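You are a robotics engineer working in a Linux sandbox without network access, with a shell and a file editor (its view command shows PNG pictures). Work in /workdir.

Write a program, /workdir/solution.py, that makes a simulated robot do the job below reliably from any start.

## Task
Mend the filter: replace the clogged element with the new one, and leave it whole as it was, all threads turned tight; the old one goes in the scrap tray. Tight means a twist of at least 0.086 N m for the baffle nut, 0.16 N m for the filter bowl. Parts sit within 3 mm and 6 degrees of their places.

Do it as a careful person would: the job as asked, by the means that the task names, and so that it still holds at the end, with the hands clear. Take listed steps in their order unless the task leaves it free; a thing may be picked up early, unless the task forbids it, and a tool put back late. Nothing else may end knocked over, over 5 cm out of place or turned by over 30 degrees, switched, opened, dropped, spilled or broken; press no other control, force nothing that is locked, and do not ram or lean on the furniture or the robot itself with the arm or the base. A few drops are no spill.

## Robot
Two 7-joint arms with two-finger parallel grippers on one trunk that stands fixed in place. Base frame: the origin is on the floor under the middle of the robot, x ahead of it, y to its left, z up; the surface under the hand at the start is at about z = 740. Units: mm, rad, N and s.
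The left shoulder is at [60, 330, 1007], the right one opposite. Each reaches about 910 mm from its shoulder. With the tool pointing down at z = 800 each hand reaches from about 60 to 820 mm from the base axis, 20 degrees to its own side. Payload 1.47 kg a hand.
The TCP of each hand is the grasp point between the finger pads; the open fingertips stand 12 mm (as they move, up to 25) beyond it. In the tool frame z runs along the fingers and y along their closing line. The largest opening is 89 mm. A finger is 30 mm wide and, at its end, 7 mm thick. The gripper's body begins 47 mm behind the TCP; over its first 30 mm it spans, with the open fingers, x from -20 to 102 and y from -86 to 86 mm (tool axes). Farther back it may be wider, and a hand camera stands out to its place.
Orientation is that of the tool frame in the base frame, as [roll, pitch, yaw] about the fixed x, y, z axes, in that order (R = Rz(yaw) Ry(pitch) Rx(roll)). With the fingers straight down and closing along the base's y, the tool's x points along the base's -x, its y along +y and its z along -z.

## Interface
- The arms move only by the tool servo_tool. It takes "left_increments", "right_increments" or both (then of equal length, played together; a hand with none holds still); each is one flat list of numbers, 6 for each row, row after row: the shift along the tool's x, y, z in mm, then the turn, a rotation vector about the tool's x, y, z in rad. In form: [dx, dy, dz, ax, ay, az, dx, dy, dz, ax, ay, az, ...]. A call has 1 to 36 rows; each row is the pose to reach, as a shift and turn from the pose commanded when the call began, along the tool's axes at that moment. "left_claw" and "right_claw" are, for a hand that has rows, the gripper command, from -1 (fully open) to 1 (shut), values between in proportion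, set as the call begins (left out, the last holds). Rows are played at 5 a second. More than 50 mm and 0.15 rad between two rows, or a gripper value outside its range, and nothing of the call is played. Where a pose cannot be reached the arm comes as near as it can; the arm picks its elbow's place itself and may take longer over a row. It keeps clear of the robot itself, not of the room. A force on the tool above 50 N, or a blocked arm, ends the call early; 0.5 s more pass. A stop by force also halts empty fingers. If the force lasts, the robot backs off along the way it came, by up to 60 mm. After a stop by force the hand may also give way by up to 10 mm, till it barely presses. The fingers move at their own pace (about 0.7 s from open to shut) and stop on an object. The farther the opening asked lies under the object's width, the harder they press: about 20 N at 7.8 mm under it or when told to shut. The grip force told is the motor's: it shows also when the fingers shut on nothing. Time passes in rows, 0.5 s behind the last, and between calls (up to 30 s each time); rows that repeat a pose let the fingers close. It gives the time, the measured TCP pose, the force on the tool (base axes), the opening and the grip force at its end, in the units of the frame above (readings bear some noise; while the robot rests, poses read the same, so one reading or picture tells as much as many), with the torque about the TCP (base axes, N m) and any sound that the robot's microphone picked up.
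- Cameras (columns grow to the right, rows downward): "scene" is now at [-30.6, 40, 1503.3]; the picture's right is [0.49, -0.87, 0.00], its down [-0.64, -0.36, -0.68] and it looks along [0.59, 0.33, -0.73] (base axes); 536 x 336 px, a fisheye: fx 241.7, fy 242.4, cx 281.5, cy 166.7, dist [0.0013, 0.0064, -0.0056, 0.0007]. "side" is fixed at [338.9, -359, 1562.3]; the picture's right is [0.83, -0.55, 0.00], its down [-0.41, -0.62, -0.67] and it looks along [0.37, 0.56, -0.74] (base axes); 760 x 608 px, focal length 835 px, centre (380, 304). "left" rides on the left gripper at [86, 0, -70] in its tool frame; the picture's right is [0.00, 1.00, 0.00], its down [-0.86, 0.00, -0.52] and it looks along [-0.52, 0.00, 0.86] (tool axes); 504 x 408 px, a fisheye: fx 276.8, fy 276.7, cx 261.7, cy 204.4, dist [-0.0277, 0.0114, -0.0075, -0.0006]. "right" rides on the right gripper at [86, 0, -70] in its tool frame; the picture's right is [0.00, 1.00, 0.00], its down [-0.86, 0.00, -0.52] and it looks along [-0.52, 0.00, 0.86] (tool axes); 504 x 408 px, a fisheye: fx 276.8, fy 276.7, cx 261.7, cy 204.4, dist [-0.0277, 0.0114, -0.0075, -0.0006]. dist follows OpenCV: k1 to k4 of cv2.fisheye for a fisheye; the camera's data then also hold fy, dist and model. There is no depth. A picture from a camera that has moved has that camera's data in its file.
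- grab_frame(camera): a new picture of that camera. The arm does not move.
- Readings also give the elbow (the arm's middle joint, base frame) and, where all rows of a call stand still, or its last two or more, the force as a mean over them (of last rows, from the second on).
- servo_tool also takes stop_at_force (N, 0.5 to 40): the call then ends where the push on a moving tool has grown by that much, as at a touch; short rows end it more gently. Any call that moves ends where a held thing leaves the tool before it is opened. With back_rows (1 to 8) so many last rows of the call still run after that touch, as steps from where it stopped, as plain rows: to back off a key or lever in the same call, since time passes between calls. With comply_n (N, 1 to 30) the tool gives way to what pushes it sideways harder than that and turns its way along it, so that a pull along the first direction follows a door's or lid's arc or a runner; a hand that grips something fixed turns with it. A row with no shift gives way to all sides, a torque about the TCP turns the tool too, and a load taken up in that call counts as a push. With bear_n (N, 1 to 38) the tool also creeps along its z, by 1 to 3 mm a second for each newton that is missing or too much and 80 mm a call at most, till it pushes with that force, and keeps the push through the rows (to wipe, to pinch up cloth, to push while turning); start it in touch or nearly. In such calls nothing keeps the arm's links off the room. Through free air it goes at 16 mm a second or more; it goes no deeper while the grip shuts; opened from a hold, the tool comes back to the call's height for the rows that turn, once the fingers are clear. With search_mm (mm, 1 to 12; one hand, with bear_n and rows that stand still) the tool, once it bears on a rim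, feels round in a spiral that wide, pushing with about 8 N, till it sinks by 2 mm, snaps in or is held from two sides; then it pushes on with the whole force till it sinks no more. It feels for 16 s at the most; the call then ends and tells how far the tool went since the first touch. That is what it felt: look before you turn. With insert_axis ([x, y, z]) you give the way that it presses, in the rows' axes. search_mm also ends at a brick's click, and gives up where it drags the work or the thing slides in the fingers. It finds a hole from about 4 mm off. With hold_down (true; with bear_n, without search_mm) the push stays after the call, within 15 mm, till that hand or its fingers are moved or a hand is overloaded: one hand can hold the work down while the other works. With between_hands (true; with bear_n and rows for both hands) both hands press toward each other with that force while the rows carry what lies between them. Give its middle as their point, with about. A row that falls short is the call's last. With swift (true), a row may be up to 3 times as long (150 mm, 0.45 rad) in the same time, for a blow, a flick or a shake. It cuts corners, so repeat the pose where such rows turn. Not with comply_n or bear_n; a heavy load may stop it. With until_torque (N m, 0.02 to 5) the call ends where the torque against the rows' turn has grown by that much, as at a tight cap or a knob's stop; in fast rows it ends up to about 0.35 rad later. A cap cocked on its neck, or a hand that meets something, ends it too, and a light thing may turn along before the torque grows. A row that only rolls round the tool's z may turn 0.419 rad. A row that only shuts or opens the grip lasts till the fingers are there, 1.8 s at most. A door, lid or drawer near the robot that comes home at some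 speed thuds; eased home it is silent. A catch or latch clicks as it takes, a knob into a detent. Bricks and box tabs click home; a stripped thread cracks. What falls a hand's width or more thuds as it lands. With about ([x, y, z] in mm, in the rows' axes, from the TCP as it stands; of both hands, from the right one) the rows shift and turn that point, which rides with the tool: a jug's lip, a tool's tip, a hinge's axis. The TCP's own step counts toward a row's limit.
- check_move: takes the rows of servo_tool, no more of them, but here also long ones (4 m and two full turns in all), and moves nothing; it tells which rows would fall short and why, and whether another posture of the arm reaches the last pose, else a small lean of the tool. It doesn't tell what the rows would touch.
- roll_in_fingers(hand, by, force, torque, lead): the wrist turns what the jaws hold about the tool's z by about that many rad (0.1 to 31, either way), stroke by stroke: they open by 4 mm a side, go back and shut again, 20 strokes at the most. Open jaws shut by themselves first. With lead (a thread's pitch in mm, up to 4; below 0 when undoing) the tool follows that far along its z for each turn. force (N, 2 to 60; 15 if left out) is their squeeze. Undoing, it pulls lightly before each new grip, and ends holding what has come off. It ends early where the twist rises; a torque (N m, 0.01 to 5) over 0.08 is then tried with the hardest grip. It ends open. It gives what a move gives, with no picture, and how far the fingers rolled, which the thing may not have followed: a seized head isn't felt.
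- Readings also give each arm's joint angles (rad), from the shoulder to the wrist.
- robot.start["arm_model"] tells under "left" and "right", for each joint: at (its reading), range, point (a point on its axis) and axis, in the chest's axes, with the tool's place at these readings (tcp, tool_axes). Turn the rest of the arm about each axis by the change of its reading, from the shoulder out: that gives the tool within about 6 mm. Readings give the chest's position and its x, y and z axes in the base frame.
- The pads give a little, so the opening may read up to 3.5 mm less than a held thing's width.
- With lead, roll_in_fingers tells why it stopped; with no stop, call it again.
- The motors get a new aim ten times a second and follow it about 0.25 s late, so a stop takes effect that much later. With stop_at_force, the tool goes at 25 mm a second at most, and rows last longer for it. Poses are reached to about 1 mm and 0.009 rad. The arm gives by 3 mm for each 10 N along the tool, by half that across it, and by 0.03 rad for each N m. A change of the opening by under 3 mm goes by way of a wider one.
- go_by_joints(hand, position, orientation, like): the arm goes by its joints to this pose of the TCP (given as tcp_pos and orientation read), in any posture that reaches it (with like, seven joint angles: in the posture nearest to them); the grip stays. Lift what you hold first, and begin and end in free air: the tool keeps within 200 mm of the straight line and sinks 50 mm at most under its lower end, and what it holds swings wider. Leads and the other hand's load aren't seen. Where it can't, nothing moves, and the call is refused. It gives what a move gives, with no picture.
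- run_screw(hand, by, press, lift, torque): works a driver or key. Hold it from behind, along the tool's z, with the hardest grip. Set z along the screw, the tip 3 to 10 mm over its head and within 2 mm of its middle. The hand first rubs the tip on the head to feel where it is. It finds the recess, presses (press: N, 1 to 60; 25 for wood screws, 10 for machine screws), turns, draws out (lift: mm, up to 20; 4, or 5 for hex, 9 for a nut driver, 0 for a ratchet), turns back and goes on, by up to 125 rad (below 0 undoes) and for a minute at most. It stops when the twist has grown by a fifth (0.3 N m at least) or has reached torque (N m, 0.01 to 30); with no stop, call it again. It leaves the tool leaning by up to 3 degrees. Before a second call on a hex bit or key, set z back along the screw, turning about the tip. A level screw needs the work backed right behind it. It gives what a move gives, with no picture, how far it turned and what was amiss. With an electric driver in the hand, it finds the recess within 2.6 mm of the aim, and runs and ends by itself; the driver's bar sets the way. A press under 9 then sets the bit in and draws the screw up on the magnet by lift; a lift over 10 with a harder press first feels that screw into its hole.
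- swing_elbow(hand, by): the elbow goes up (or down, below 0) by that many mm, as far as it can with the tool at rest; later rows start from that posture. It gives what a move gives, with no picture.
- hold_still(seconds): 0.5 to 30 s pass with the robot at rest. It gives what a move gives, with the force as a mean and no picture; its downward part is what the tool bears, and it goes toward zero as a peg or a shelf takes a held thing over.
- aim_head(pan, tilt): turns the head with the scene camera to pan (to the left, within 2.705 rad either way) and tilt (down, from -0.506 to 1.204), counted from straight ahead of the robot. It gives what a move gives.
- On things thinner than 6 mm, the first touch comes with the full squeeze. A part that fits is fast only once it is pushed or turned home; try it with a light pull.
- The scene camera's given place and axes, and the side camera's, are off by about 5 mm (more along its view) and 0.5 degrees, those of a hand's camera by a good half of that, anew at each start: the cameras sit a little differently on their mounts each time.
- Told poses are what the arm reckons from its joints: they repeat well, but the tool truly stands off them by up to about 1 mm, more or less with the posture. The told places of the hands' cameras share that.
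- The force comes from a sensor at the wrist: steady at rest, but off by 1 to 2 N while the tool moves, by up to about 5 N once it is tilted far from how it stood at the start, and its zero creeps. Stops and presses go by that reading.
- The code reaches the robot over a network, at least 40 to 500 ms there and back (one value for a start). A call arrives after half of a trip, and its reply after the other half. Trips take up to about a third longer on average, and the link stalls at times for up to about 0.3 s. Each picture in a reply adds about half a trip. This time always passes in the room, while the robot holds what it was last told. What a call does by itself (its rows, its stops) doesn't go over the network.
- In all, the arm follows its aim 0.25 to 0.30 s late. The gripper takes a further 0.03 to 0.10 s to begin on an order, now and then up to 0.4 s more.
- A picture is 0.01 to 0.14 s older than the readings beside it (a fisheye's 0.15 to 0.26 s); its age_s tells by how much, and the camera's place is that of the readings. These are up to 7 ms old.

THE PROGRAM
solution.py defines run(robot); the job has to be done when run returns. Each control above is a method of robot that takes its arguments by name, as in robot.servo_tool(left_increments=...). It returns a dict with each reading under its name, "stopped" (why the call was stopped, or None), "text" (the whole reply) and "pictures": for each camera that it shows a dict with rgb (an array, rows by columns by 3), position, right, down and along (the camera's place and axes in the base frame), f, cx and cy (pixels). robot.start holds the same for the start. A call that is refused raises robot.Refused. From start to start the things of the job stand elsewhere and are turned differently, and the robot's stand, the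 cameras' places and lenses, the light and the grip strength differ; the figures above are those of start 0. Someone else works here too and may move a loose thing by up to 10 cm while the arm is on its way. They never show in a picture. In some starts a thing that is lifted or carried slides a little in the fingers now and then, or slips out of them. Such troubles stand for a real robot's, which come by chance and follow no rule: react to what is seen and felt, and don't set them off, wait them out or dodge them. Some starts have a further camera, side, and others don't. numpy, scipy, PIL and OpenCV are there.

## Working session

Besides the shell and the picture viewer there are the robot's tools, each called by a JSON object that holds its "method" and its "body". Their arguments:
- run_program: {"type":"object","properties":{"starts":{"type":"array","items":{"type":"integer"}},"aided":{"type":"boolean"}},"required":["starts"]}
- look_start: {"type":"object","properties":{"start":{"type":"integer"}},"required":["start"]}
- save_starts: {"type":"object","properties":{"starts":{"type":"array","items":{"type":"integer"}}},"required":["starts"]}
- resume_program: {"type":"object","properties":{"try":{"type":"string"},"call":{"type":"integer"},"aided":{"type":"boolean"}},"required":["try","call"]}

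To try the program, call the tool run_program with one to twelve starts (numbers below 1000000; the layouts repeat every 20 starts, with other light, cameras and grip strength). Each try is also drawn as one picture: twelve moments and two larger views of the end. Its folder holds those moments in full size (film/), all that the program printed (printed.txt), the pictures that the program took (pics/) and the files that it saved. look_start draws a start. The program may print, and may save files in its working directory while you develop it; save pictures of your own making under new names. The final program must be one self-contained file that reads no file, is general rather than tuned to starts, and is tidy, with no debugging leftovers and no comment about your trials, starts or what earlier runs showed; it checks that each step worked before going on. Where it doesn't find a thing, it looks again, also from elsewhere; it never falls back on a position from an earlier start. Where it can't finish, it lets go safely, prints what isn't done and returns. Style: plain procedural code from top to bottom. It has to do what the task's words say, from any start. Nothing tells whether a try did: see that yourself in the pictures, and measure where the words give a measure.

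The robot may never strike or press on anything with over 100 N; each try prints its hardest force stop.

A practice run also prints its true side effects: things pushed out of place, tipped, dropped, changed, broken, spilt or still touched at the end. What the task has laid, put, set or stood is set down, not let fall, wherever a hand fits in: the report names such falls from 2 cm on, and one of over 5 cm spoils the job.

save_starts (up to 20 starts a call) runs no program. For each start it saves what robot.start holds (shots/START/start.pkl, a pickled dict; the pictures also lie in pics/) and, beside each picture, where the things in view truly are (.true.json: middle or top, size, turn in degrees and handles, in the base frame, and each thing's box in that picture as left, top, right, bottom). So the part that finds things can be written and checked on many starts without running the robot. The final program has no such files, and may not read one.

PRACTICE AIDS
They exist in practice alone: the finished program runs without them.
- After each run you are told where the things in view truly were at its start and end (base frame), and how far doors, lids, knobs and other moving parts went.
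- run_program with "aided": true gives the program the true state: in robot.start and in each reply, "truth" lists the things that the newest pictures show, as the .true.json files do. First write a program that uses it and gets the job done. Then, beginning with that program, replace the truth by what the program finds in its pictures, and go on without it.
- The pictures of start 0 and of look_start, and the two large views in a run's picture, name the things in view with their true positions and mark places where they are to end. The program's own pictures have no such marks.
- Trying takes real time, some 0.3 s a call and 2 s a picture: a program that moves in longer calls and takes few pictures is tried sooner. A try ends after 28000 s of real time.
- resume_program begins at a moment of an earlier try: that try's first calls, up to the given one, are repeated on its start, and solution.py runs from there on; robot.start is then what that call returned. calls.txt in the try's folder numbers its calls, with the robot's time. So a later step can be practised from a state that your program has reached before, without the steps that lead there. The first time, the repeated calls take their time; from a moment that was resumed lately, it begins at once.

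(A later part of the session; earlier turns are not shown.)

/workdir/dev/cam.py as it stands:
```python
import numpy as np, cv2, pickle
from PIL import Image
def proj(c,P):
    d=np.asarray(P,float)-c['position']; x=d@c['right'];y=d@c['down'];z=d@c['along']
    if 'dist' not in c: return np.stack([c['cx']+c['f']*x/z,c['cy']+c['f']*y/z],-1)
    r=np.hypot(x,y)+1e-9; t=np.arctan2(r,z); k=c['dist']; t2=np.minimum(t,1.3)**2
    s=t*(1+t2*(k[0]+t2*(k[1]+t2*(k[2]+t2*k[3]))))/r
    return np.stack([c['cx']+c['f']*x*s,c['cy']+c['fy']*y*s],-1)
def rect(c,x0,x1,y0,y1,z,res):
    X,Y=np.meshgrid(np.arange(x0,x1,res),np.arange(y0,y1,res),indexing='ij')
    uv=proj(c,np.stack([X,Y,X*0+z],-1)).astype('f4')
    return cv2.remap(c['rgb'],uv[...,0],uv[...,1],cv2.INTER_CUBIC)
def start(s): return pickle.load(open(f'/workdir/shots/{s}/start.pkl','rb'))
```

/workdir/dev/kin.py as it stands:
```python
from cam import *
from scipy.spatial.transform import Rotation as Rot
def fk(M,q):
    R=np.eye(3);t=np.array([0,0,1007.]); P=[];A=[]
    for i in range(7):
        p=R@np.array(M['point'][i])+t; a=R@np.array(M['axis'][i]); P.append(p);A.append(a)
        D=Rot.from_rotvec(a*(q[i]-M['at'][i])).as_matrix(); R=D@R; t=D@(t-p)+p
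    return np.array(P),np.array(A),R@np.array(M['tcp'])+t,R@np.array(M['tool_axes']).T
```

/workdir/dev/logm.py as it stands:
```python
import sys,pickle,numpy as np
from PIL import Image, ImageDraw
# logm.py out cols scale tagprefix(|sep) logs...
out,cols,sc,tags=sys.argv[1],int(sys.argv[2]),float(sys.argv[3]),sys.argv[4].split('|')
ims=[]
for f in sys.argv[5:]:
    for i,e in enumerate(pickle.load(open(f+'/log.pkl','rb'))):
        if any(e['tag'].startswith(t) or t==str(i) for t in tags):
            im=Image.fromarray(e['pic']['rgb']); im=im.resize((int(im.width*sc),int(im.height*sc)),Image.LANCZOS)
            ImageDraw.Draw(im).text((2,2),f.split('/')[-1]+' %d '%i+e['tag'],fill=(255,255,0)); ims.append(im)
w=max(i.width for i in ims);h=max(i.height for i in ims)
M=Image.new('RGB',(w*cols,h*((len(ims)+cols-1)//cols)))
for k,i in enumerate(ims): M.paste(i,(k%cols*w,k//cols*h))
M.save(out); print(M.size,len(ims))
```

View /workdir/v/a.png

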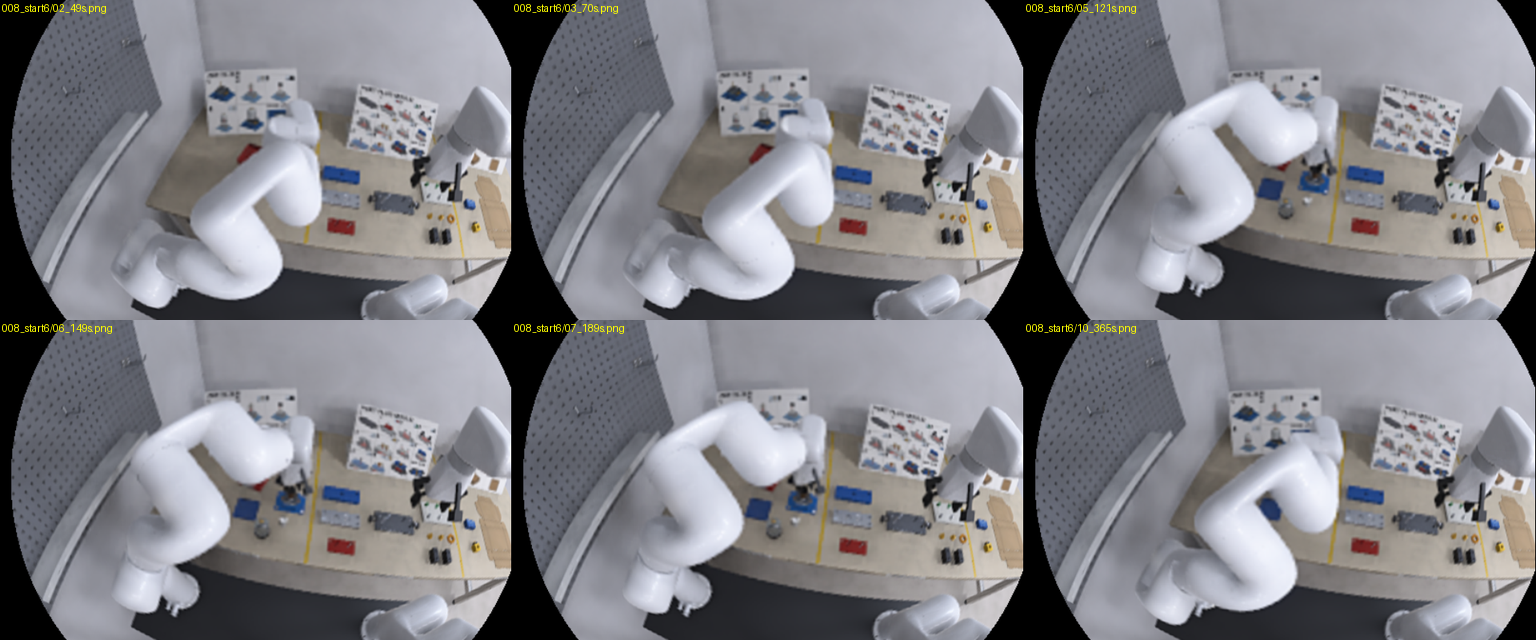

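```bash
cd /workdir; for s in 2 4 5 7 9 10 12 13 15 16; do echo == $s; grep -m1 -B2 "STOP" runs/008_start$s/log.txt | cut -c1-230; done; tail -3 runs/006_start7/printed.txt | cut -c1-300
```

```text
== 2
gbj t 4.9 p [352.5, 188.6, 1131.5]  F [-0.1, 0.2, -0.2] Mz -0.01 w 88.8 g 0.0 j7 -2.787 el [ -27  343 1291]  ft hand): the arm was blocked (forearm on something outside
   X ['the left forearm leant on something, up to 32 N', 'stopped (left hand): the arm was blocked (forearm on something outside); the commanded pose is now the measured one']
   STOP stopped (left hand): the arm was blocked (forearm on something outside); the commanded pose is now the measured one
== 4
move t 9.3 p [502.0, 179.2, 1039.6] err [-26.  -10.8  19.6] [21  9 -3] F [-2.4, -3.1, 0.6] Mz -0.03 w 88.7 g 0.1 j7 -2.635 el [  89  275 1298]  row 3 (left hand): the arm was blocked (upper arm on someth
   X ['the left upper arm leant on something, up to 113 N']
   STOP stopped in row 3 (left hand): the arm was blocked (upper arm on something outside); the commanded pose is now the measured one
== 5
gbj t 3.7 p [362.9, 153.7, 1103.8]  F [0.0, -0.4, 0.1] Mz 0.0 w 88.9 g 0.1 j7 -2.66 el [  -8  356 1296]  ft hand): the arm was blocked (forearm on something outside
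   X ['the left forearm leant on something, up to 31 N', 'stopped (left hand): the arm was blocked (forearm on something outside); the commanded pose is now the measured one']
   STOP stopped (left hand): the arm was blocked (forearm on something outside); the commanded pose is now the measured one
== 7
move t 95.4 p [387.3, 50.8, 908.0] err [ 59.3 -29.2  -3. ] [0 0 7] F [-0.3, 0.1, -0.7] Mz -0.02 w 50.4 g 25.6 j7 -1.112 el [  40  248 1292] IN [0 0 6] -50.0 0 row 3 (left hand): the arm was blocked; the commanded pose 
   X ['the left upper arm leant on something, up to 27 N']
   STOP stopped in row 3 (left hand): the arm was blocked; the commanded pose is now the measured one
== 9
move t 89.3 p [488.7, 230.2, 909.5] err [  0.7 -19.8  -1.7] [1 0 1] F [-0.2, 0.1, -0.4] Mz -0.01 w 50.0 g 27.9 j7 -1.21 el [ 113  358 1299] IN [0 0 7] -50.0 0 row 4 (left hand): the arm was blocked (forearm on somethin
   X ['the left forearm leant on something, up to 52 N']
   STOP stopped in row 4 (left hand): the arm was blocked (forearm on something outside); the commanded pose is now the measured one
== 10
spin -4.10 t 109.0 p [497.7, 88.6, 850.6] err [-0.4 -1.5  1.3] [ -9  -4 779] F [0.4, 0.2, -0.2] Mz -0.01 w 38.4 g 0.1 j7 -0.597 el [ 274  443 1180] IN [-2  0 23] 145.0 0 row 13 (left hand): the arm was blocked; the commanded pose
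   X ['the left forearm leant on something, up to 20 N']
   STOP stopped in row 13 (left hand): the arm was blocked; the commanded pose is now the measured one
== 12
spin -1.57 t 117.3 p [558.7, 152.6, 915.1] err [ 0.9 -2.3  4.4] [ 11 -16 202] F [0.2, 0.0, -0.7] Mz 0.01 w 49.9 g 27.6 j7 -0.492 el [ 244  435 1217] IN [1 0 7] -38.0 1 row 4 (left hand): the arm was blocked (forearm on somethin
   X ['the left forearm leant on something, up to 37 N']
   STOP stopped in row 4 (left hand): the arm was blocked (forearm on something outside); the commanded pose is now the measured one
== 13
gbj t 6.5 p [492.6, 373.1, 1121.7]  F [0.5, -0.6, -0.1] Mz -0.01 w 88.9 g 0.0 j7 0.826 el [  63  336 1305]  ft hand): the arm was blocked (forearm on something outside
   X ['the left forearm leant on something, up to 49 N', 'stopped (left hand): the arm was blocked (forearm on something outside); the commanded pose is now the measured one']
   STOP stopped (left hand): the arm was blocked (forearm on something outside); the commanded pose is now the measured one
== 15
move t 369.7 p [348.2, 162.3, 902.5] err [ 80.2 -57.7   2.5] [ 0 -2  1] F [0.1, -0.4, 0.1] Mz 0.0 w 76.0 g 0.0 j7 -0.414 el [ 132  521 1224]  row 2 (left hand): the arm was blocked (upper arm on someth
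   X ['the left upper arm leant on something, up to 38 N']
   STOP stopped in row 2 (left hand): the arm was blocked (upper arm on something outside); the commanded pose is now the measured one
== 16
move t 262.4 p [442.5, 101.9, 1005.3] err [ 24.5 -88.1 -14.7] [  0 -12  -3] F [0.3, -0.1, 0.5] Mz 0.0 w 89.0 g 0.1 j7 -1.676 el [ 225  468 1213] IN [ 64 -17 248] -114.0 0 row 2 (left hand): the arm was blocked (forearm on somethin
   X ['the left forearm leant on something, up to 40 N']
   STOP stopped in row 2 (left hand): the arm was blocked (forearm on something outside); the commanded pose is now the measured one
        inhand [ -0.   1. 173.] -92.0 0
   T lost [('new ele', [376, 22, 757], 0), ('baffle ', [498, -10, 827], 0), ('filter ', [797, -84, 766], 92), ('clogged', [498, -10, 801], 0), ('scrap t', [594, 158, 755], 0)]
   T lost [('new ele', [376, 22, 757], 0), ('baffle ', [498, -10, 827], 0), ('filter ', [797, -84, 766], 92), ('clogged', [498, -10, 801], 0), ('scrap t', [594, 158, 755], 0)]
```

```bash
cd /workdir/dev; cat > /tmp/a.py <<'E'
import sys; sys.path.insert(0,'/workdir/dev')
from kin import *
import json,glob
for s in range(20):
    st=start(s); M=st['arm_model']['left']; q=np.array(st['left_joint angles'])
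    P,A,t,R=fk(M,q)
    T={}
    for f in glob.glob(f'/workdir/shots/{s}/pics/*.true.json'):
        for x in json.load(open(f))['things']:
            if 'centre' in x: T[x['name']]=x
    g=lambda n:(np.array(T[n]['centre'][:2]).astype(int) if n in T else None)
    print(s,np.round(q,2),np.round(st['left_tcp_pos']),np.round(st['right_tcp_pos']),'bulge',np.round((P[3]+145*A[3])).astype(int),int((P[1]-135*A[1])[1]),'F',g('filter bowl'),'new',g('new element'),'tray',g('scrap tray'))
E
python3 /tmp/a.py
```

```text
0 [ 0.71 -0.4  -0.32  2.04 -0.12  1.48 -2.71] [ 408.  219. 1096.] [ 386.  -65. 1058.] bulge [  78  518 1279] 227 F [548  40] new [557 135] tray [691 201]
1 [ 0.18 -0.48  0.22  1.98  0.1   1.63 -2.76] [ 351.  174. 1142.] [ 380.  -93. 1145.] bulge [  22  469 1305] 197 F [548 -10] new [465  55] tray None
2 [ 0.21 -0.53  0.17  2.04  0.09  1.63 -2.78] [ 342.  191. 1136.] [ 377. -104. 1086.] bulge [   7  478 1298] 197 F [548 -10] new [640  -1] tray None
3 [ 0.19 -0.4   0.09  2.14  0.04  1.41 -2.88] [ 404.  226. 1072.] [ 356. -161. 1125.] bulge [  31  478 1302] 197 F [548 -10] new [446 -36] tray [609 180]
4 [ 0.29 -0.28  0.05  1.8   0.01  1.63 -2.8 ] [ 419.  198. 1154.] [ 369. -134. 1107.] bulge [  78  473 1305] 200 F [548 -10] new [466 -21] tray None
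5 [ 0.29 -0.46  0.17  2.08  0.08  1.52 -2.7 ] [ 357.  161. 1104.] [ 372. -123. 1137.] bulge [  40  476 1303] 200 F [548 -10] new [669  38] tray None
6 [ 0.82 -0.58 -0.25  2.12 -0.14  1.59 -2.54] [ 338.  197. 1116.] [ 457.  -73. 1139.] bulge [  71  543 1260] 237 F [498  40] new [398  52] tray [585 210]
7 [ 0.76 -0.34 -0.33  1.85 -0.11  1.61 -2.7 ] [ 413.  208. 1145.] [ 379.  -99. 1094.] bulge [  98  507 1284] 232 F [498 -10] new [376  22] tray [594 158]
8 [ 0.53 -0.54 -0.24  2.16 -0.12  1.51 -2.81] [ 378.  268. 1094.] [ 381.  -90. 1078.] bulge [  19  531 1267] 213 F [498  40] new [611  74] tray [570 212]
9 [ 0.62 -0.36 -0.23  1.98 -0.08  1.52 -2.74] [ 412.  210. 1111.] [ 362. -150. 1087.] bulge [  79  504 1288] 219 F [498 -10] new [389 -23] tray [608 129]
10 [ 1.19 -0.63 -0.66  2.1  -0.37  1.56 -2.51] [ 392.  246. 1092.] [ 460.  -48. 1108.] bulge [ 118  580 1216] 279 F [498  90] new [437 163] tray [613 197]
11 [ 1.16 -0.67 -0.45  2.07 -0.28  1.69 -2.38] [ 333.  206. 1133.] [ 385.  -71. 1156.] bulge [ 123  569 1227] 276 F [648  90] new [738  93] tray None
12 [ 0.69 -0.62 -0.37  2.21 -0.21  1.52 -2.75] [ 368.  282. 1086.] [ 462.  -24. 1057.] bulge [  24  559 1243] 225 F [648  90] new [575 368] tray None
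13 [-1.53 -0.32  1.06  1.84  0.28  1.46  2.62] [ 482.  453. 1084.] [ 461.  -37. 1117.] bulge [  37  384 1333] 324 F [448  40] new [484 364] tray [510 253]
14 [ 0.4  -0.28 -0.02  2.   -0.    1.43 -2.75] [ 425.  182. 1083.] [ 433. -162. 1069.] bulge [  86  477 1302] 205 F [598 -10] new [734  99] tray [467 -46]
15 [-0.91 -0.25  0.47  1.95  0.11  1.41  2.67] [ 446.  480. 1078.] [ 463.  -12. 1127.] bulge [  -1  424 1319] 246 F [448  90] new [356 351] tray [501 281]
16 [ 0.73 -0.58 -0.38  2.12 -0.2   1.58 -2.74] [ 373.  274. 1110.] [ 387.  -60. 1054.] bulge [  39  555 1249] 229 F [448  90] new [388  67] tray [521 223]
17 [ 1.17 -0.64 -0.46  2.02 -0.27  1.7  -2.38] [ 338.  200. 1141.] [ 385.  -74. 1081.] bulge [ 128  562 1233] 277 F [648  90] new [553 117] tray None
18 [ 0.29 -0.46  0.17  2.11  0.08  1.49 -2.7 ] [ 358.  160. 1095.] [ 382.  -92. 1149.] bulge [  39  476 1303] 200 F [548 -10] new [433  52] tray [603 206]
19 [ 0.58 -0.45 -0.24  2.16 -0.1   1.42 -2.77] [ 398.  236. 1072.] [ 450. -110. 1049.] bulge [  49  520 1278] 216 F [548  40] new [657  56] tray [620 230]
```

```bash
cd /workdir/dev; grep -n -B12 -m1 "lost" ../runs/006_start7/printed.txt | cut -c1-220 | tail -22; cat > /tmp/a.py <<'E'
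import sys; sys.path.insert(0,'/workdir/dev')
from kin import *
st=start(0); M=st['arm_model']['left']
def down(yaw,tilt=0): return Rot.from_euler('z',yaw).as_matrix()@np.diag([-1.,1,-1])@Rot.from_euler('y',tilt).as_matrix()
def jac(q):
    P,A,t,R=fk(M,q); return np.vstack([np.cross(A,t-P).T/1000,A.T]),t,R
def ik(q,p,R0,n=30):
    for i in range(n):
        J,t,R=jac(q); e=np.r_[(p-t)/1000,Rot.from_matrix(R0@R.T).as_rotvec()]
        if np.abs(e).max()<1e-4: break
        d=np.linalg.pinv(J)@e; q=q+d*min(1,.15/np.abs(d).max())
    return q
def out(q):
    P,A,t,R=fk(M,q); return np.array([(P[1]-135*A[1])[1],(P[3]+145*A[3])[1]+25,(P[5]+100*A[5])[1]])
for y in (-50,50,150,250,350,430):
  for x in (280,350,450,550,650):
    a=np.arctan2(y-330,x-60); p=np.array([x,y,850.])
    q=ik(np.array([-a,0,0,2,0,1.2,-2.7]),p,down(1))
    res=[]
    for s in (1,-1):
        qq=q.copy()
        for k in range(30):
            J,_,_=jac(qq); n=np.linalg.svd(J)[2][-1]
            if k==0: n=n*np.sign(n[0])*s
            elif n@n0<0: n=-n
            n0=n
            qq=ik(qq+.12*n,p,down(1),3); res.append((out(qq).max(),qq))
    nat=min(res,key=lambda r:abs(r[1][2])); b=min(res,key=lambda r:max(r[0],410)+10*abs(r[1][2]))
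    print(x,y,'nat',np.round(nat[1][:4],1),out(nat[1]).astype(int),'best',np.round(b[1],1),out(b[1]).astype(int),fk(M,b[1])[0][3].astype(int))
E
python3 /tmp/a.py
```

```text
109-   T held baffle nut [('new ele', [376, 22, 757], 0), ('baffle ', [498, -10, 827], 0), ('filter ', [797, -88, 766], 92), ('clogged', [498, -10, 801], 0), ('scrap t', [594, 158, 755], 0)]
110-move t 108.5 p [498.5, -9.9, 883.5] o [3.142, 0.0, 1.557] F [-0.1, 0.0, -0.5] M [0.03, -0.04, -0.03] w 0.0 g 20.3 j7 1.709 stop 
111-      ['hardest press of base, trunk or arm so far: 46 N', 'stops so far: 4, the hardest at 58 N']
112-        inhand [-0. -0. 57.] -92.0 0
113-   T held baffle nut [('new ele', [376, 22, 757], 0), ('baffle ', [498, -10, 827], 0), ('filter ', [797, -84, 766], 92), ('clogged', [498, -10, 801], 0), ('scrap t', [594, 158, 755], 0)]
114-LOST nut
115-spin -4.10 t 111.9 p [498.5, -10.4, 883.9] o [-3.141, 0.002, -2.55] F [-0.3, -0.1, -0.4] M [0.02, -0.05, -0.02] w 0.0 g 20.6 j7 -2.058 stop 
116-      ['hardest press of base, trunk or arm so far: 46 N', 'stops so far: 4, the hardest at 58 N']
117-        inhand [ 0.  1. 57.] -92.0 0
118-move t 113.5 p [498.7, -9.8, 1000.1] o [-3.138, -0.005, -2.531] F [-0.2, 0.2, -0.5] M [-0.02, -0.05, -0.01] w 88.4 g 0.1 j7 -1.986 stop 
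119-      ['hardest press of base, trunk or arm so far: 46 N', 'stops so far: 4, the hardest at 58 N']
120-        inhand [ -0.   1. 173.] -92.0 0
121:   T lost [('new ele', [376, 22, 757], 0), ('baffle ', [498, -10, 827], 0), ('filter ', [797, -84, 766], 92), ('clogged', [498, -10, 801], 0), ('scrap t', [594, 158, 755], 0)]
280 -50 nat [1.  0.1 0.1 2.3] [254 364  65] best [ 1.   0.1  0.1  2.3 -0.   0.7 -1.1] [254 364  65] [  98  267 1295]
350 -50 nat [0.9 0.2 0.  2.2] [244 359  70] best [ 0.9  0.2  0.   2.2 -0.   0.8 -1.2] [244 359  70] [ 125  247 1285]
450 -50 nat [ 0.8  0.4 -0.   1.9] [234 348  74] best [ 0.8  0.4 -0.   1.9  0.   0.9 -1.4] [234 348  74] [ 172  219 1259]
550 -50 nat [ 0.7  0.6 -0.   1.5] [225 336  75] best [ 0.7  0.6 -0.   1.5  0.   1.  -1.5] [225 336  75] [ 226  196 1214]
650 -50 nat [ 0.6  1.  -0.   0.9] [217 325  75] best [ 0.6  1.  -0.   0.9  0.   1.3 -1.6] [217 325  75] [ 290  178 1120]
280 50 nat [ 0.9 -0.2 -0.   2.6] [247 447 171] best [ 0.1 -0.3  0.8  2.6  0.3  0.7 -1.5] [195 410 175] [  14  297 1299]
350 50 nat [ 0.8 -0.  -0.1  2.5] [238 430 174] best [-0.4 -0.1  1.2  2.5  0.1  0.7 -1.5] [207 410 175] [  71  281 1300]
450 50 nat [0.6 0.2 0.  2.2] [217 412 175] best [ 0.7  0.2 -0.1  2.2  0.   0.8 -1.5] [230 404 175] [ 143  262 1284]
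550 50 nat [0.5 0.4 0.  1.8] [212 395 174] best [ 0.5  0.4  0.   1.8 -0.   0.9 -1.6] [212 395 174] [ 209  244 1249]
650 50 nat [ 0.5  0.7 -0.   1.3] [208 382 172] best [ 0.5  0.7 -0.   1.3  0.   1.1 -1.7] [208 382 172] [ 273  226 1186]
280 150 nat [ 0.7 -0.5  0.   2.8] [222 516 275] best [-0.1 -0.6  0.8  2.8  0.6  0.9 -1.9] [195 409 264] [ -81  280 1264]
350 150 nat [ 0.6 -0.2 -0.   2.7] [216 488 275] best [-0.3 -0.4  0.9  2.6  0.4  0.8 -1.9] [202 407 264] [   0  263 1290]
450 150 nat [0.3 0.  0.1 2.4] [203 460 272] best [ 1.8  0.2 -1.4  2.3  0.3  0.8 -1.9] [359 400 263] [  94  246 1290]
550 150 nat [0.3 0.3 0.  2. ] [201 445 270] best [ 0.8  0.3 -0.5  2.   0.2  0.8 -1.9] [233 405 263] [ 178  245 1266]
650 150 nat [0.3 0.6 0.  1.5] [200 432 267] best [ 0.5  0.6 -0.2  1.5  0.2  1.  -1.9] [210 405 263] [ 254  243 1215]
280 250 nat [ 0.3 -0.7  0.   3. ] [202 538 369] best [-0.3 -0.9  0.7  3.   0.6  1.  -2.3] [199 394 340] [-121  246 1228]
350 250 nat [ 0.3 -0.4 -0.   2.8] [200 512 366] best [-0.5 -0.5  0.8  2.8  0.5  0.8 -2.3] [210 397 339] [ -26  241 1277]
450 250 nat [ 0.3 -0.1 -0.1  2.5] [199 490 363] best [-1.2 -0.3  1.4  2.5  0.4  0.8 -2.3] [282 400 340] [  80  239 1289]
550 250 nat [0.1 0.2 0.1 2.1] [195 482 361] best [ 1.   0.3 -0.8  2.1  0.3  0.8 -2.2] [251 407 343] [ 168  243 1270]
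650 250 nat [0.1 0.5 0.  1.7] [195 475 359] best [ 0.6  0.6 -0.5  1.6  0.3  1.  -2.2] [215 406 343] [ 246  243 1222]
280 350 nat [-0.1 -0.8 -0.   3. ] [195 487 443] best [-0.5 -0.9  0.5  3.   0.5  1.  -2.6] [213 365 406] [ -94  208 1230]
350 350 nat [-0.  -0.4 -0.   2.8] [195 498 445] best [-0.7 -0.5  0.7  2.8  0.5  0.8 -2.6] [228 387 409] [  -5  226 1278]
450 350 nat [ 0.  -0.1 -0.1  2.5] [195 502 446] best [-1.4 -0.4  1.4  2.5  0.5  0.8 -2.6] [311 389 409] [  97  229 1284]
550 350 nat [-0.1  0.2  0.1  2.1] [195 508 448] best [ 1.   0.5 -1.1  2.1  0.5  0.9 -2.6] [256 386 410] [ 182  228 1258]
650 350 nat [-0.1  0.5  0.   1.7] [195 510 448] best [ 0.7  0.8 -1.   1.6  0.7  1.1 -2.6] [226 361 407] [ 259  217 1196]
280 430 nat [-0.4 -0.7 -0.1  3. ] [204 438 493] best [-1.3 -1.   1.   2.9  0.9  1.2 -3.2] [294 195 407] [  40   90 1182]
350 430 nat [-0.3 -0.4 -0.1  2.8] [200 479 502] best [-1.9 -1.8  1.2  2.6  1.4  1.9 -3.5] [368  48 378] [189  66 959]
450 430 nat [-0.2 -0.  -0.1  2.5] [196 506 508] best [-1.9 -1.1  1.4  2.4  1.1  1.3 -3.2] [370 184 412] [ 185  101 1149]
550 430 nat [-0.3  0.3  0.1  2.1] [199 526 514] best [ 1.   1.6 -1.8  2.   1.5  1.8 -3.2] [251 124 417] [ 271  120 1015]
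650 430 nat [-0.2  0.5  0.1  1.6] [197 536 517] best [ 0.7  1.5 -1.7  1.5  1.5  1.7 -3. ] [228 199 441] [ 312  176 1045]
```

```bash
cd /workdir; grep -n -i "left the tool\|thud" runs/00[2-7]*/printed.txt | cut -c1-250 | head; cat > /tmp/a.py <<'E'
import sys; sys.path.insert(0,'/workdir/dev')
from cam import *
rows=[]
for f,ids in (('008_start6',(2,4,21)),('008_start8',(2,4,22)),('008_start10',(2,4,11)),('008_start16',(2,4,21)),('006_start1',(1,3,20))):
    L=pickle.load(open(f'runs/{f}/log.pkl','rb'))
    meds=[np.median(e['pic']['rgb'][20:240,80:440].reshape(-1,3),0) for e in L]
    print(f,[tuple(m.astype(int).tolist()) for m in meds[::3]])
    row=[]
    for i in ids:
        im=L[i]['pic']['rgb']; a=cv2.GaussianBlur(im.astype('f4'),(0,0),.8)+8; ref=meds[2]+8
        n=a/ref; c=np.log(n[...,2]/n[...,0])
        vis=cv2.applyColorMap(np.clip(128+c*400,0,255).astype('u1'),cv2.COLORMAP_JET)
        row+= [im,vis]
    rows.append(np.hstack(row))
im=np.vstack(rows); Image.fromarray(im).resize((im.shape[1]*5//8,im.shape[0]*5//8),Image.LANCZOS).save('v/a.png')
E
python3 /tmp/a.py
```

```text
runs/006_start7/printed.txt:107:      ['heard: thud', 'hardest press of base, trunk or arm so far: 46 N', 'stops so far: 4, the hardest at 58 N']
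008_start6 [(151, 131, 117), (167, 145, 133), (167, 145, 131), (143, 125, 115), (159, 139, 128), (177, 153, 139), (144, 122, 110), (165, 143, 129), (170, 147, 133), (161, 139, 125), (131, 115, 108), (176, 154, 139)]
008_start8 [(167, 152, 136), (169, 154, 140), (194, 176, 160), (191, 175, 159), (182, 166, 152), (181, 162, 145), (147, 125, 117), (161, 146, 131), (169, 155, 148)]
008_start10 [(119, 106, 89), (123, 108, 92), (149, 131, 111), (125, 111, 95), (135, 121, 103), (135, 120, 100)]
008_start16 [(120, 111, 102), (133, 123, 114), (139, 130, 118), (137, 128, 117), (136, 127, 117), (145, 135, 120), (127, 108, 107), (142, 132, 120), (135, 126, 113)]
006_start1 [(125, 111, 98), (141, 126, 111), (136, 121, 110), (131, 117, 103), (125, 110, 101), (153, 136, 120), (122, 104, 95), (138, 125, 112), (156, 140, 122), (144, 130, 116), (132, 118, 105), (144, 132, 120)]
```

View /workdir/v/a.png

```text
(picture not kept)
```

```bash
cd /workdir
sed -n 88,108p runs/006_start7/printed.txt | cut -c1-240; cat > /tmp/a.py <<'E'
import sys; sys.path.insert(0,'/workdir/dev')
from cam import *
def crop(f,i,P,half):
    e=pickle.load(open(f'runs/{f}/log.pkl','rb'))[i]; c=e['pic']
    if isinstance(P,str): P=np.array(e['truth'][P]['centre'],float)
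    d=P-c['position']; d/=np.linalg.norm(d); r=np.cross(d,[0,0,1.]); r/=np.linalg.norm(r); dn=np.cross(d,r)
    g=np.linspace(-half,half,460); Q=P+g[None,:,None]*r+g[:,None,None]*dn
    uv=proj(c,Q).astype('f4'); im=cv2.remap(c['rgb'],uv[...,0],uv[...,1],cv2.INTER_CUBIC)
    return (255*(im/255.)**.7).astype('u1')
a=[crop('008_start6',22,'baffle nut',30),crop('008_start6',26,'baffle nut',30),crop('008_start6',14,'baffle nut',45),crop('008_start6',12,'baffle nut',45)]
b=[crop('008_start6',31,'filter bowl',60),crop('008_start12',15,'filter bowl',60),crop('008_start12',16,'filter bowl',60),crop('008_start6',33,'filter bowl',70)]
c=[crop('008_start6',21,'new element',30),crop('008_start6',23,'new element',55),crop('008_start6',17,'clogged element',55),crop('008_start6',24,'new element',55)]
Image.fromarray(np.vstack([np.hstack(a),np.hstack(b),np.hstack(c)])).save('v/a.png')
E
python3 /tmp/a.py
```

```text
   T put filter bowl [('new ele', [376, 22, 757], 0), ('baffle ', [498, -10, 827], 0), ('filter ', [338, 260, 784], 0), ('clogged', [498, -10, 801], 0), ('scrap t', [594, 158, 755], 0)]
move t 92.3 p [347.0, 258.6, 805.7] o [3.135, 0.007, -1.585] F [-0.1, 0.2, -0.4] M [-0.02, -0.03, -0.02] w 72.3 g 0.0 j7 -1.114 stop stopped in row 2 (left hand): the arm was blocked (forearm on somethin
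      ['the left forearm leant on something, up to 47 N', 'hardest press of base, trunk or arm so far: 46 N', 'stops so far: 3']
spin -0.96 t 93.7 p [346.9, 258.3, 805.6] o [3.135, 0.0, -2.546] F [-0.3, 0.0, -0.5] M [0.0, -0.06, -0.02] w 72.3 g 0.1 j7 -2.0 stop 
      ['hardest press of base, trunk or arm so far: 46 N', 'stops so far: 3']
move t 96.9 p [500.4, -5.7, 905.9] o [3.117, -0.002, -2.534] F [-6.2, 8.9, 14.3] M [0.7, 0.48, -0.09] w 49.1 g 24.8 j7 -2.047 stop 
      ['hardest press of base, trunk or arm so far: 46 N', 'stops so far: 3']
move t 98.0 p [502.5, -8.2, 906.3] o [3.117, -0.003, -2.538] F [-0.9, -0.2, 3.3] M [0.03, 0.06, -0.01] w 38.5 g 3.9 j7 -2.047 stop stopped in row 1 (left hand): the force on the tool passed its limit a
      ['hardest press of base, trunk or arm so far: 46 N', 'stops so far: 4, the hardest at 58 N']
   T pre baffle nut [('new ele', [376, 22, 757], 0), ('baffle ', [498, -10, 827], 0), ('filter ', [489, 4, 860], 72), ('clogged', [498, -10, 801], 0), ('scrap t', [594, 158, 755], 0)]
move t 99.7 p [503.1, -7.8, 906.9] o [3.119, -0.003, -2.538] F [-0.8, 0.3, 1.2] M [0.02, -0.03, 0.0] w 43.7 g 0.4 j7 -2.047 stop stopped in row 3 (left hand): the force on the tool changed by as much
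      ['hardest press of base, trunk or arm so far: 46 N', 'stops so far: 4, the hardest at 58 N']
grip 0 t 101.1 p [503.7, -8.1, 910.3] o [3.126, -0.003, -2.538] F [0.0, -0.6, 5.7] M [0.0, -0.03, -0.01] w 0.0 g 20.5 j7 -2.047 stop 
      ['hardest press of base, trunk or arm so far: 46 N', 'stops so far: 4, the hardest at 58 N']
        inhand [ 6.  0. 83.] -92.0 0
spin 4.10 t 104.1 p [503.4, -7.8, 911.0] o [-3.133, -0.01, 1.56] F [0.0, 0.2, 6.7] M [-0.08, -0.02, -0.02] w 0.0 g 20.1 j7 1.738 stop 
      ['hardest press of base, trunk or arm so far: 46 N', 'stops so far: 4, the hardest at 58 N']
        inhand [-3. -5. 84.] -92.0 0
up 6.0 t 106.2 p [502.3, -7.0, 913.3] o [-3.129, -0.016, 1.564] F [0.0, -0.1, -0.5] M [0.02, -0.01, -0.02] w 0.0 g 20.7 j7 1.747 stop 
      ['heard: thud', 'hardest press of base, trunk or arm so far: 46 N', 'stops so far: 4, the hardest at 58 N']
        inhand [-4. -3. 86.] -92.0 0
```

View /workdir/v/a.png

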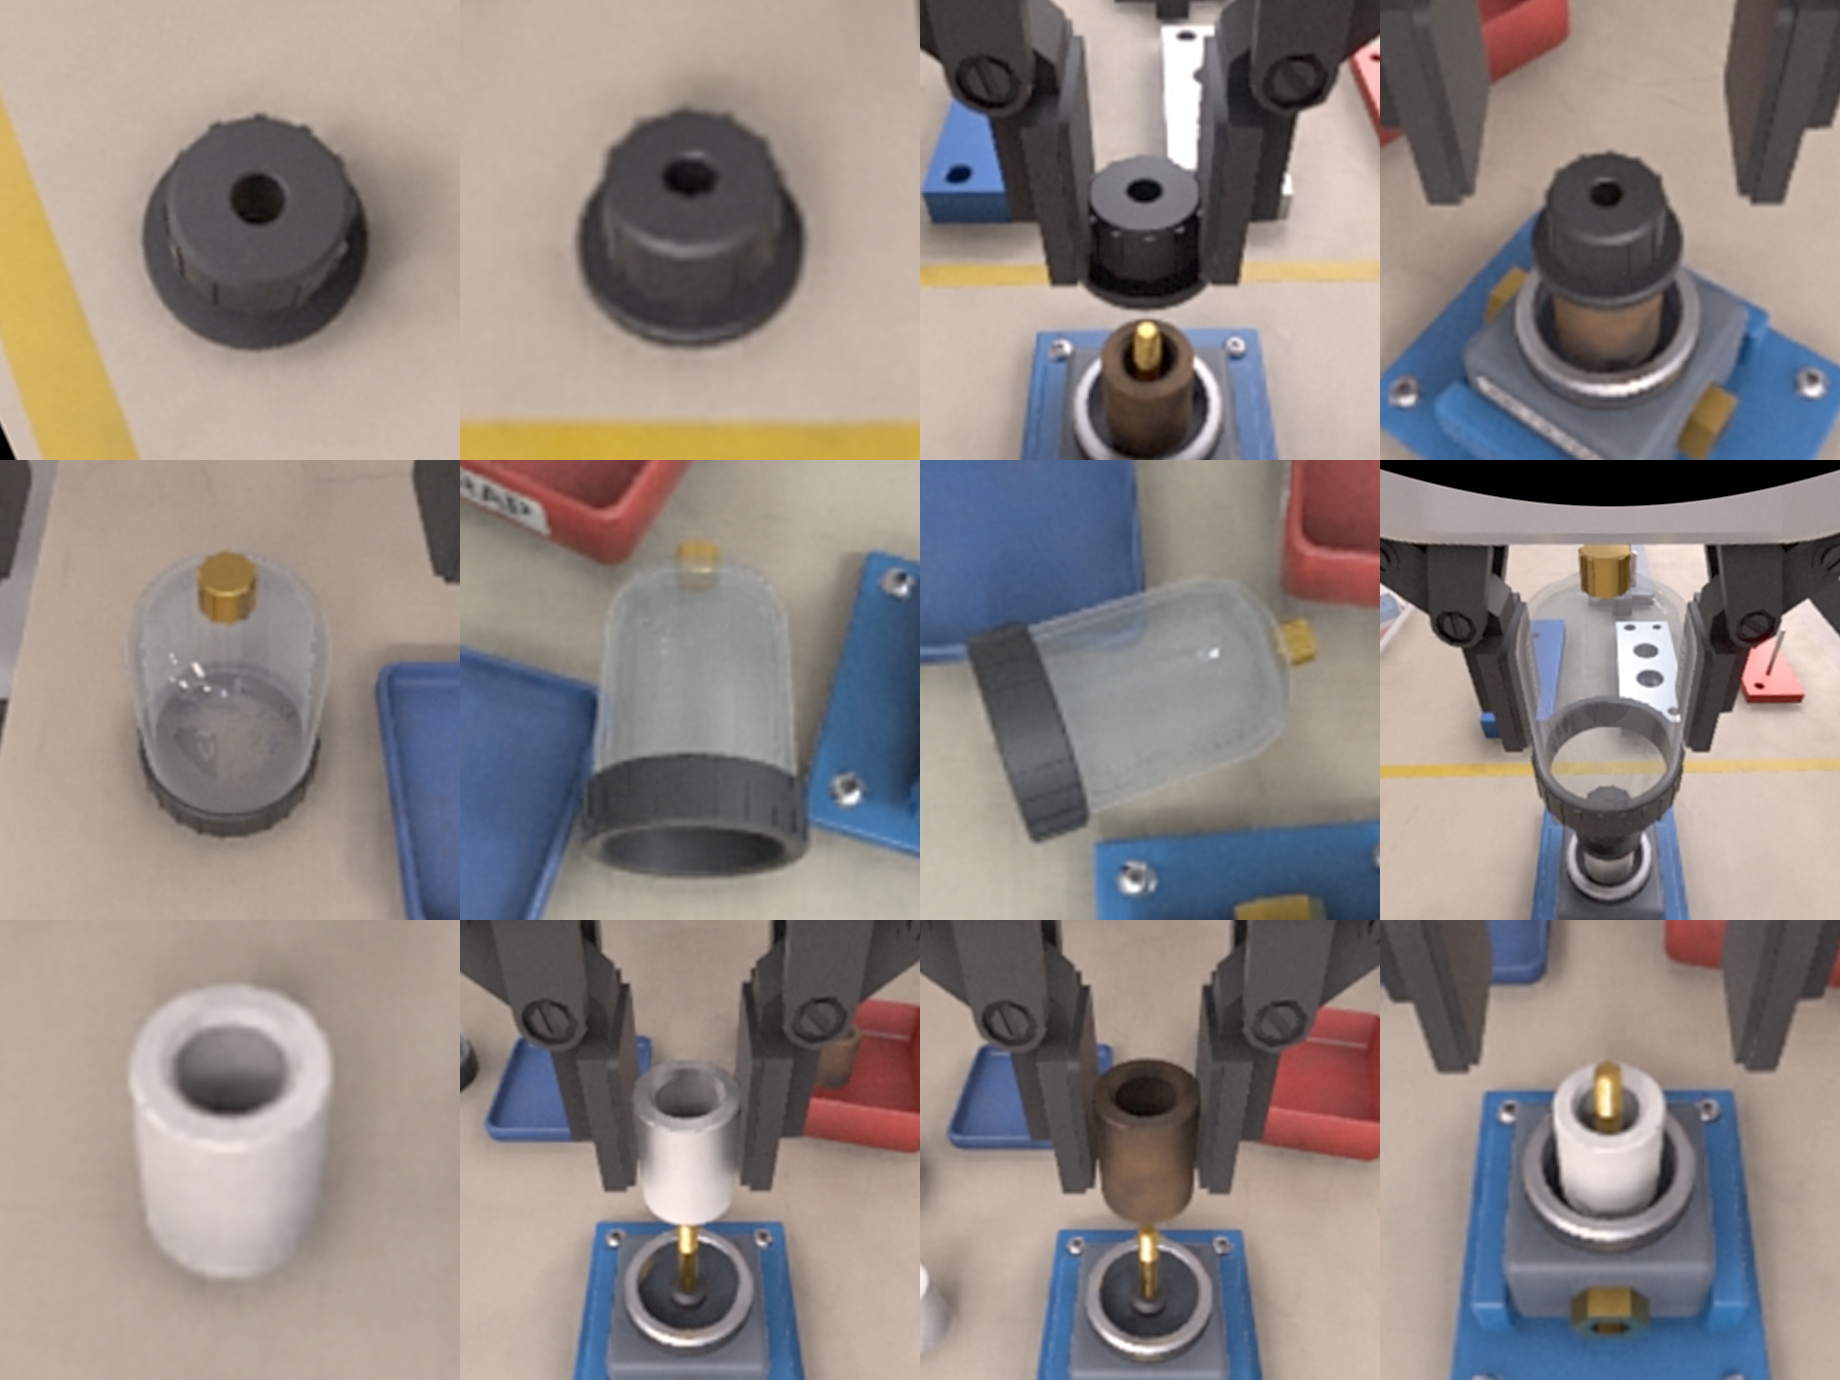

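```bash
cd /workdir; cat > /tmp/a.py <<'E'
import sys,glob; sys.path.insert(0,'/workdir/dev')
from cam import *
from collections import defaultdict
np.set_printoptions(precision=2,suppress=True,linewidth=200)
D=defaultdict(list)
for f in sorted(glob.glob('runs/00[68]_*/log.pkl')):
    L=pickle.load(open(f,'rb'))
    if len(L)<8: continue
    ref=np.median(L[1]['pic']['rgb'][20:240,80:440].reshape(-1,3),0)+8
    per=defaultdict(list)
    for e in L:
        c=e['pic']; T=e['truth']; F=np.array(L[4]['truth']['filter bowl']['centre'],float); F[2]=740
        a=np.log((cv2.GaussianBlur(c['rgb'].astype('f4'),(0,0),.7)+8)/ref)
        ch=np.stack([a[...,0]-a[...,2],a[...,1]-(a[...,0]+a[...,2])/2,a[...,1]],-1)
        def add(n,P):
            P=np.array(P,float)
            if np.linalg.norm(P-c['position'])>330: return
            u,v=np.round(proj(c,P)).astype(int)
            if 3<u<500 and 3<v<255: D[n]+=list(ch[v-1:v+2,u-1:u+2].reshape(-1,3)); per[n].append(ch[v,u])
        for n,t in T.items():
            if t['centre'][2]<790 and n in('new element','baffle nut','filter bowl','clogged element','scrap tray','spares tray','cavity plate','core plate','ejector plate'):
                P=np.array(t['centre'],float)
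                if n=='scrap tray': P[0]+=30
                if n=='ejector plate': P[2]=748
                if n.endswith(' plate'): P[0]+=20
                d=c['position']-P; d[2]=0
                if 'element' in n:
                    add(n+' side',P+d/np.linalg.norm(d)*12)
                add(n,P)
                if n=='filter bowl' and t['tilt']<3: add('cap',P+[0,0,40]); add('collar',P+d/np.linalg.norm(d)*27-[0,0,37])
        if 'held' not in e['tag']:
            s=np.sign(c['position'][1]-F[1]); add('plate',F+[15,50*s,8]); add('tape',F+[-100,-100,0]); add('bench',F+[-190,-60,0]);add('bench',F+[0,290,0]); add('bench',F+[80,-60,0]); add('bench near',F+[0,68,0])
    print(f,ref,{k:np.median(v,0) for k,v in per.items() if k in('new element side','filter bowl')})
for n,v in D.items():
    v=np.array(v); print('%-22s'%n,len(v)//9,*[np.percentile(v[:,k],[3,20,50,80,97]) for k in range(3)])
E
python3 /tmp/a.py
```

```text
runs/006_start1/log.pkl [135. 122. 111.] {'new element side': array([-0.11, -0.02,  0.27]), 'filter bowl': array([-0.18, -0.01, -0.36])}
runs/006_start3/log.pkl [159. 145. 132.] {'new element side': array([-0.09, -0.  ,  0.09]), 'filter bowl': array([-0.18, -0.01, -0.43])}
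runs/006_start6/log.pkl [170. 149. 138.] {'new element side': array([-0.1 , -0.01,  0.02]), 'filter bowl': array([-0.15,  0.  , -0.48])}
runs/006_start7/log.pkl [164. 145. 125.] {'new element side': array([-0.12, -0.02,  0.22])}
runs/008_start10/log.pkl [123. 110.  94.] {'new element side': array([-0.15, -0.02,  0.39]), 'filter bowl': array([-0.21, -0.05, -0.41])}
runs/008_start12/log.pkl [163. 154. 137.] {'filter bowl': array([-0.19, -0.01, -0.16]), 'new element side': array([-0.14, -0.02,  0.3 ])}
runs/008_start15/log.pkl [140. 129. 109.] {'filter bowl': array([-0.21, -0.01, -0.18]), 'new element side': array([-0.15, -0.03,  0.13])}
runs/008_start16/log.pkl [138. 129. 118.] {'new element side': array([-0.18, -0.02,  0.11]), 'filter bowl': array([-0.2 , -0.01, -0.26])}
runs/008_start6/log.pkl [164. 143. 129.] {'new element side': array([-0.14, -0.02,  0.21]), 'filter bowl': array([-0.21, -0.01, -0.45])}
runs/008_start7/log.pkl [159. 140. 118.] {'new element side': array([-0.13, -0.02,  0.21])}
runs/008_start8/log.pkl [172. 158. 143.] {'new element side': array([-0.11, -0.02,  0.28]), 'filter bowl': array([-0.14, -0.02, -0.24])}
runs/008_start9/log.pkl [166. 152. 136.] {'new element side': array([-0.12, -0.03,  0.04])}
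new element side       151 [-0.22 -0.15 -0.12 -0.07 -0.02] [-0.03 -0.02 -0.02 -0.01  0.  ] [-0.56 -0.32  0.16  0.33  0.45]
new element            140 [-0.18 -0.15 -0.12 -0.05  0.11] [-0.05 -0.02 -0.02 -0.01  0.01] [-2.39 -1.33 -0.21  0.33  0.49]
plate                  167 [-1.41 -1.35 -1.28 -1.08 -0.93] [-0.02  0.02  0.06  0.08  0.11] [-1.02 -0.81 -0.45 -0.35 -0.21]
tape                   79 [-0.05 -0.03  0.    0.14  0.68] [-0.01 -0.    0.01  0.05  0.25] [0.09 0.14 0.2  0.28 0.33]
bench                  222 [-0.1  -0.03 -0.01  0.02  0.05] [-0.03 -0.    0.    0.01  0.02] [-0.91  0.03  0.15  0.24  0.32]
bench near             136 [-0.2   0.    0.02  0.05  0.7 ] [-0.03 -0.01 -0.    0.01  0.22] [-0.76 -0.46 -0.34 -0.22  0.23]
spares tray            100 [-1.04 -1.01 -0.98 -0.94 -0.66] [-0.11 -0.1  -0.09 -0.08 -0.07] [-0.79 -0.71 -0.62 -0.56 -0.48]
core plate             64 [-0.29 -0.27 -0.24 -0.19 -0.16] [-0.04 -0.03 -0.02 -0.01  0.01] [0.25 0.42 0.51 0.61 0.71]
scrap tray             51 [0.26 0.77 0.81 0.87 0.92] [-0.51 -0.49 -0.45 -0.42 -0.01] [-1.38 -1.22 -1.08 -0.94 -0.77]
cavity plate           65 [-1.26 -1.23 -1.2  -1.03 -0.68] [-0.06 -0.05 -0.04 -0.02  0.03] [-0.58 -0.5  -0.38  0.14  0.39]
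ejector plate          13 [0.69 0.74 0.77 0.82 1.08] [-0.46 -0.44 -0.43 -0.42 -0.41] [-1.47 -0.61 -0.54 -0.44 -0.36]
filter bowl            38 [-0.26 -0.22 -0.19 -0.15 -0.12] [-0.04 -0.02 -0.01 -0.    0.01] [-0.65 -0.5  -0.34 -0.14  0.05]
collar                 53 [-0.18 -0.11 -0.07 -0.02  0.01] [-0.05 -0.03 -0.01 -0.    0.01] [-1.59 -1.42 -1.16 -0.82 -0.37]
baffle nut             54 [-0.24 -0.22 -0.19 -0.17 -0.1 ] [-0.06 -0.05 -0.04 -0.03 -0.01] [-1.8  -1.21 -1.03 -0.91 -0.74]
clogged element side   28 [0.15 0.24 0.28 0.38 0.45] [-0.08 -0.05 -0.04 -0.03 -0.01] [-1.56 -1.3  -1.05 -0.85 -0.51]
clogged element        26 [-0.18  0.17  0.27  0.35  0.43] [-0.06 -0.03 -0.02 -0.01  0.01] [-2.84 -1.38 -0.87 -0.67 -0.47]
cap                    16 [0.44 0.67 0.84 0.9  0.96] [0.08 0.19 0.25 0.27 0.3 ] [-0.64 -0.59 -0.49 -0.13  0.1 ]
```

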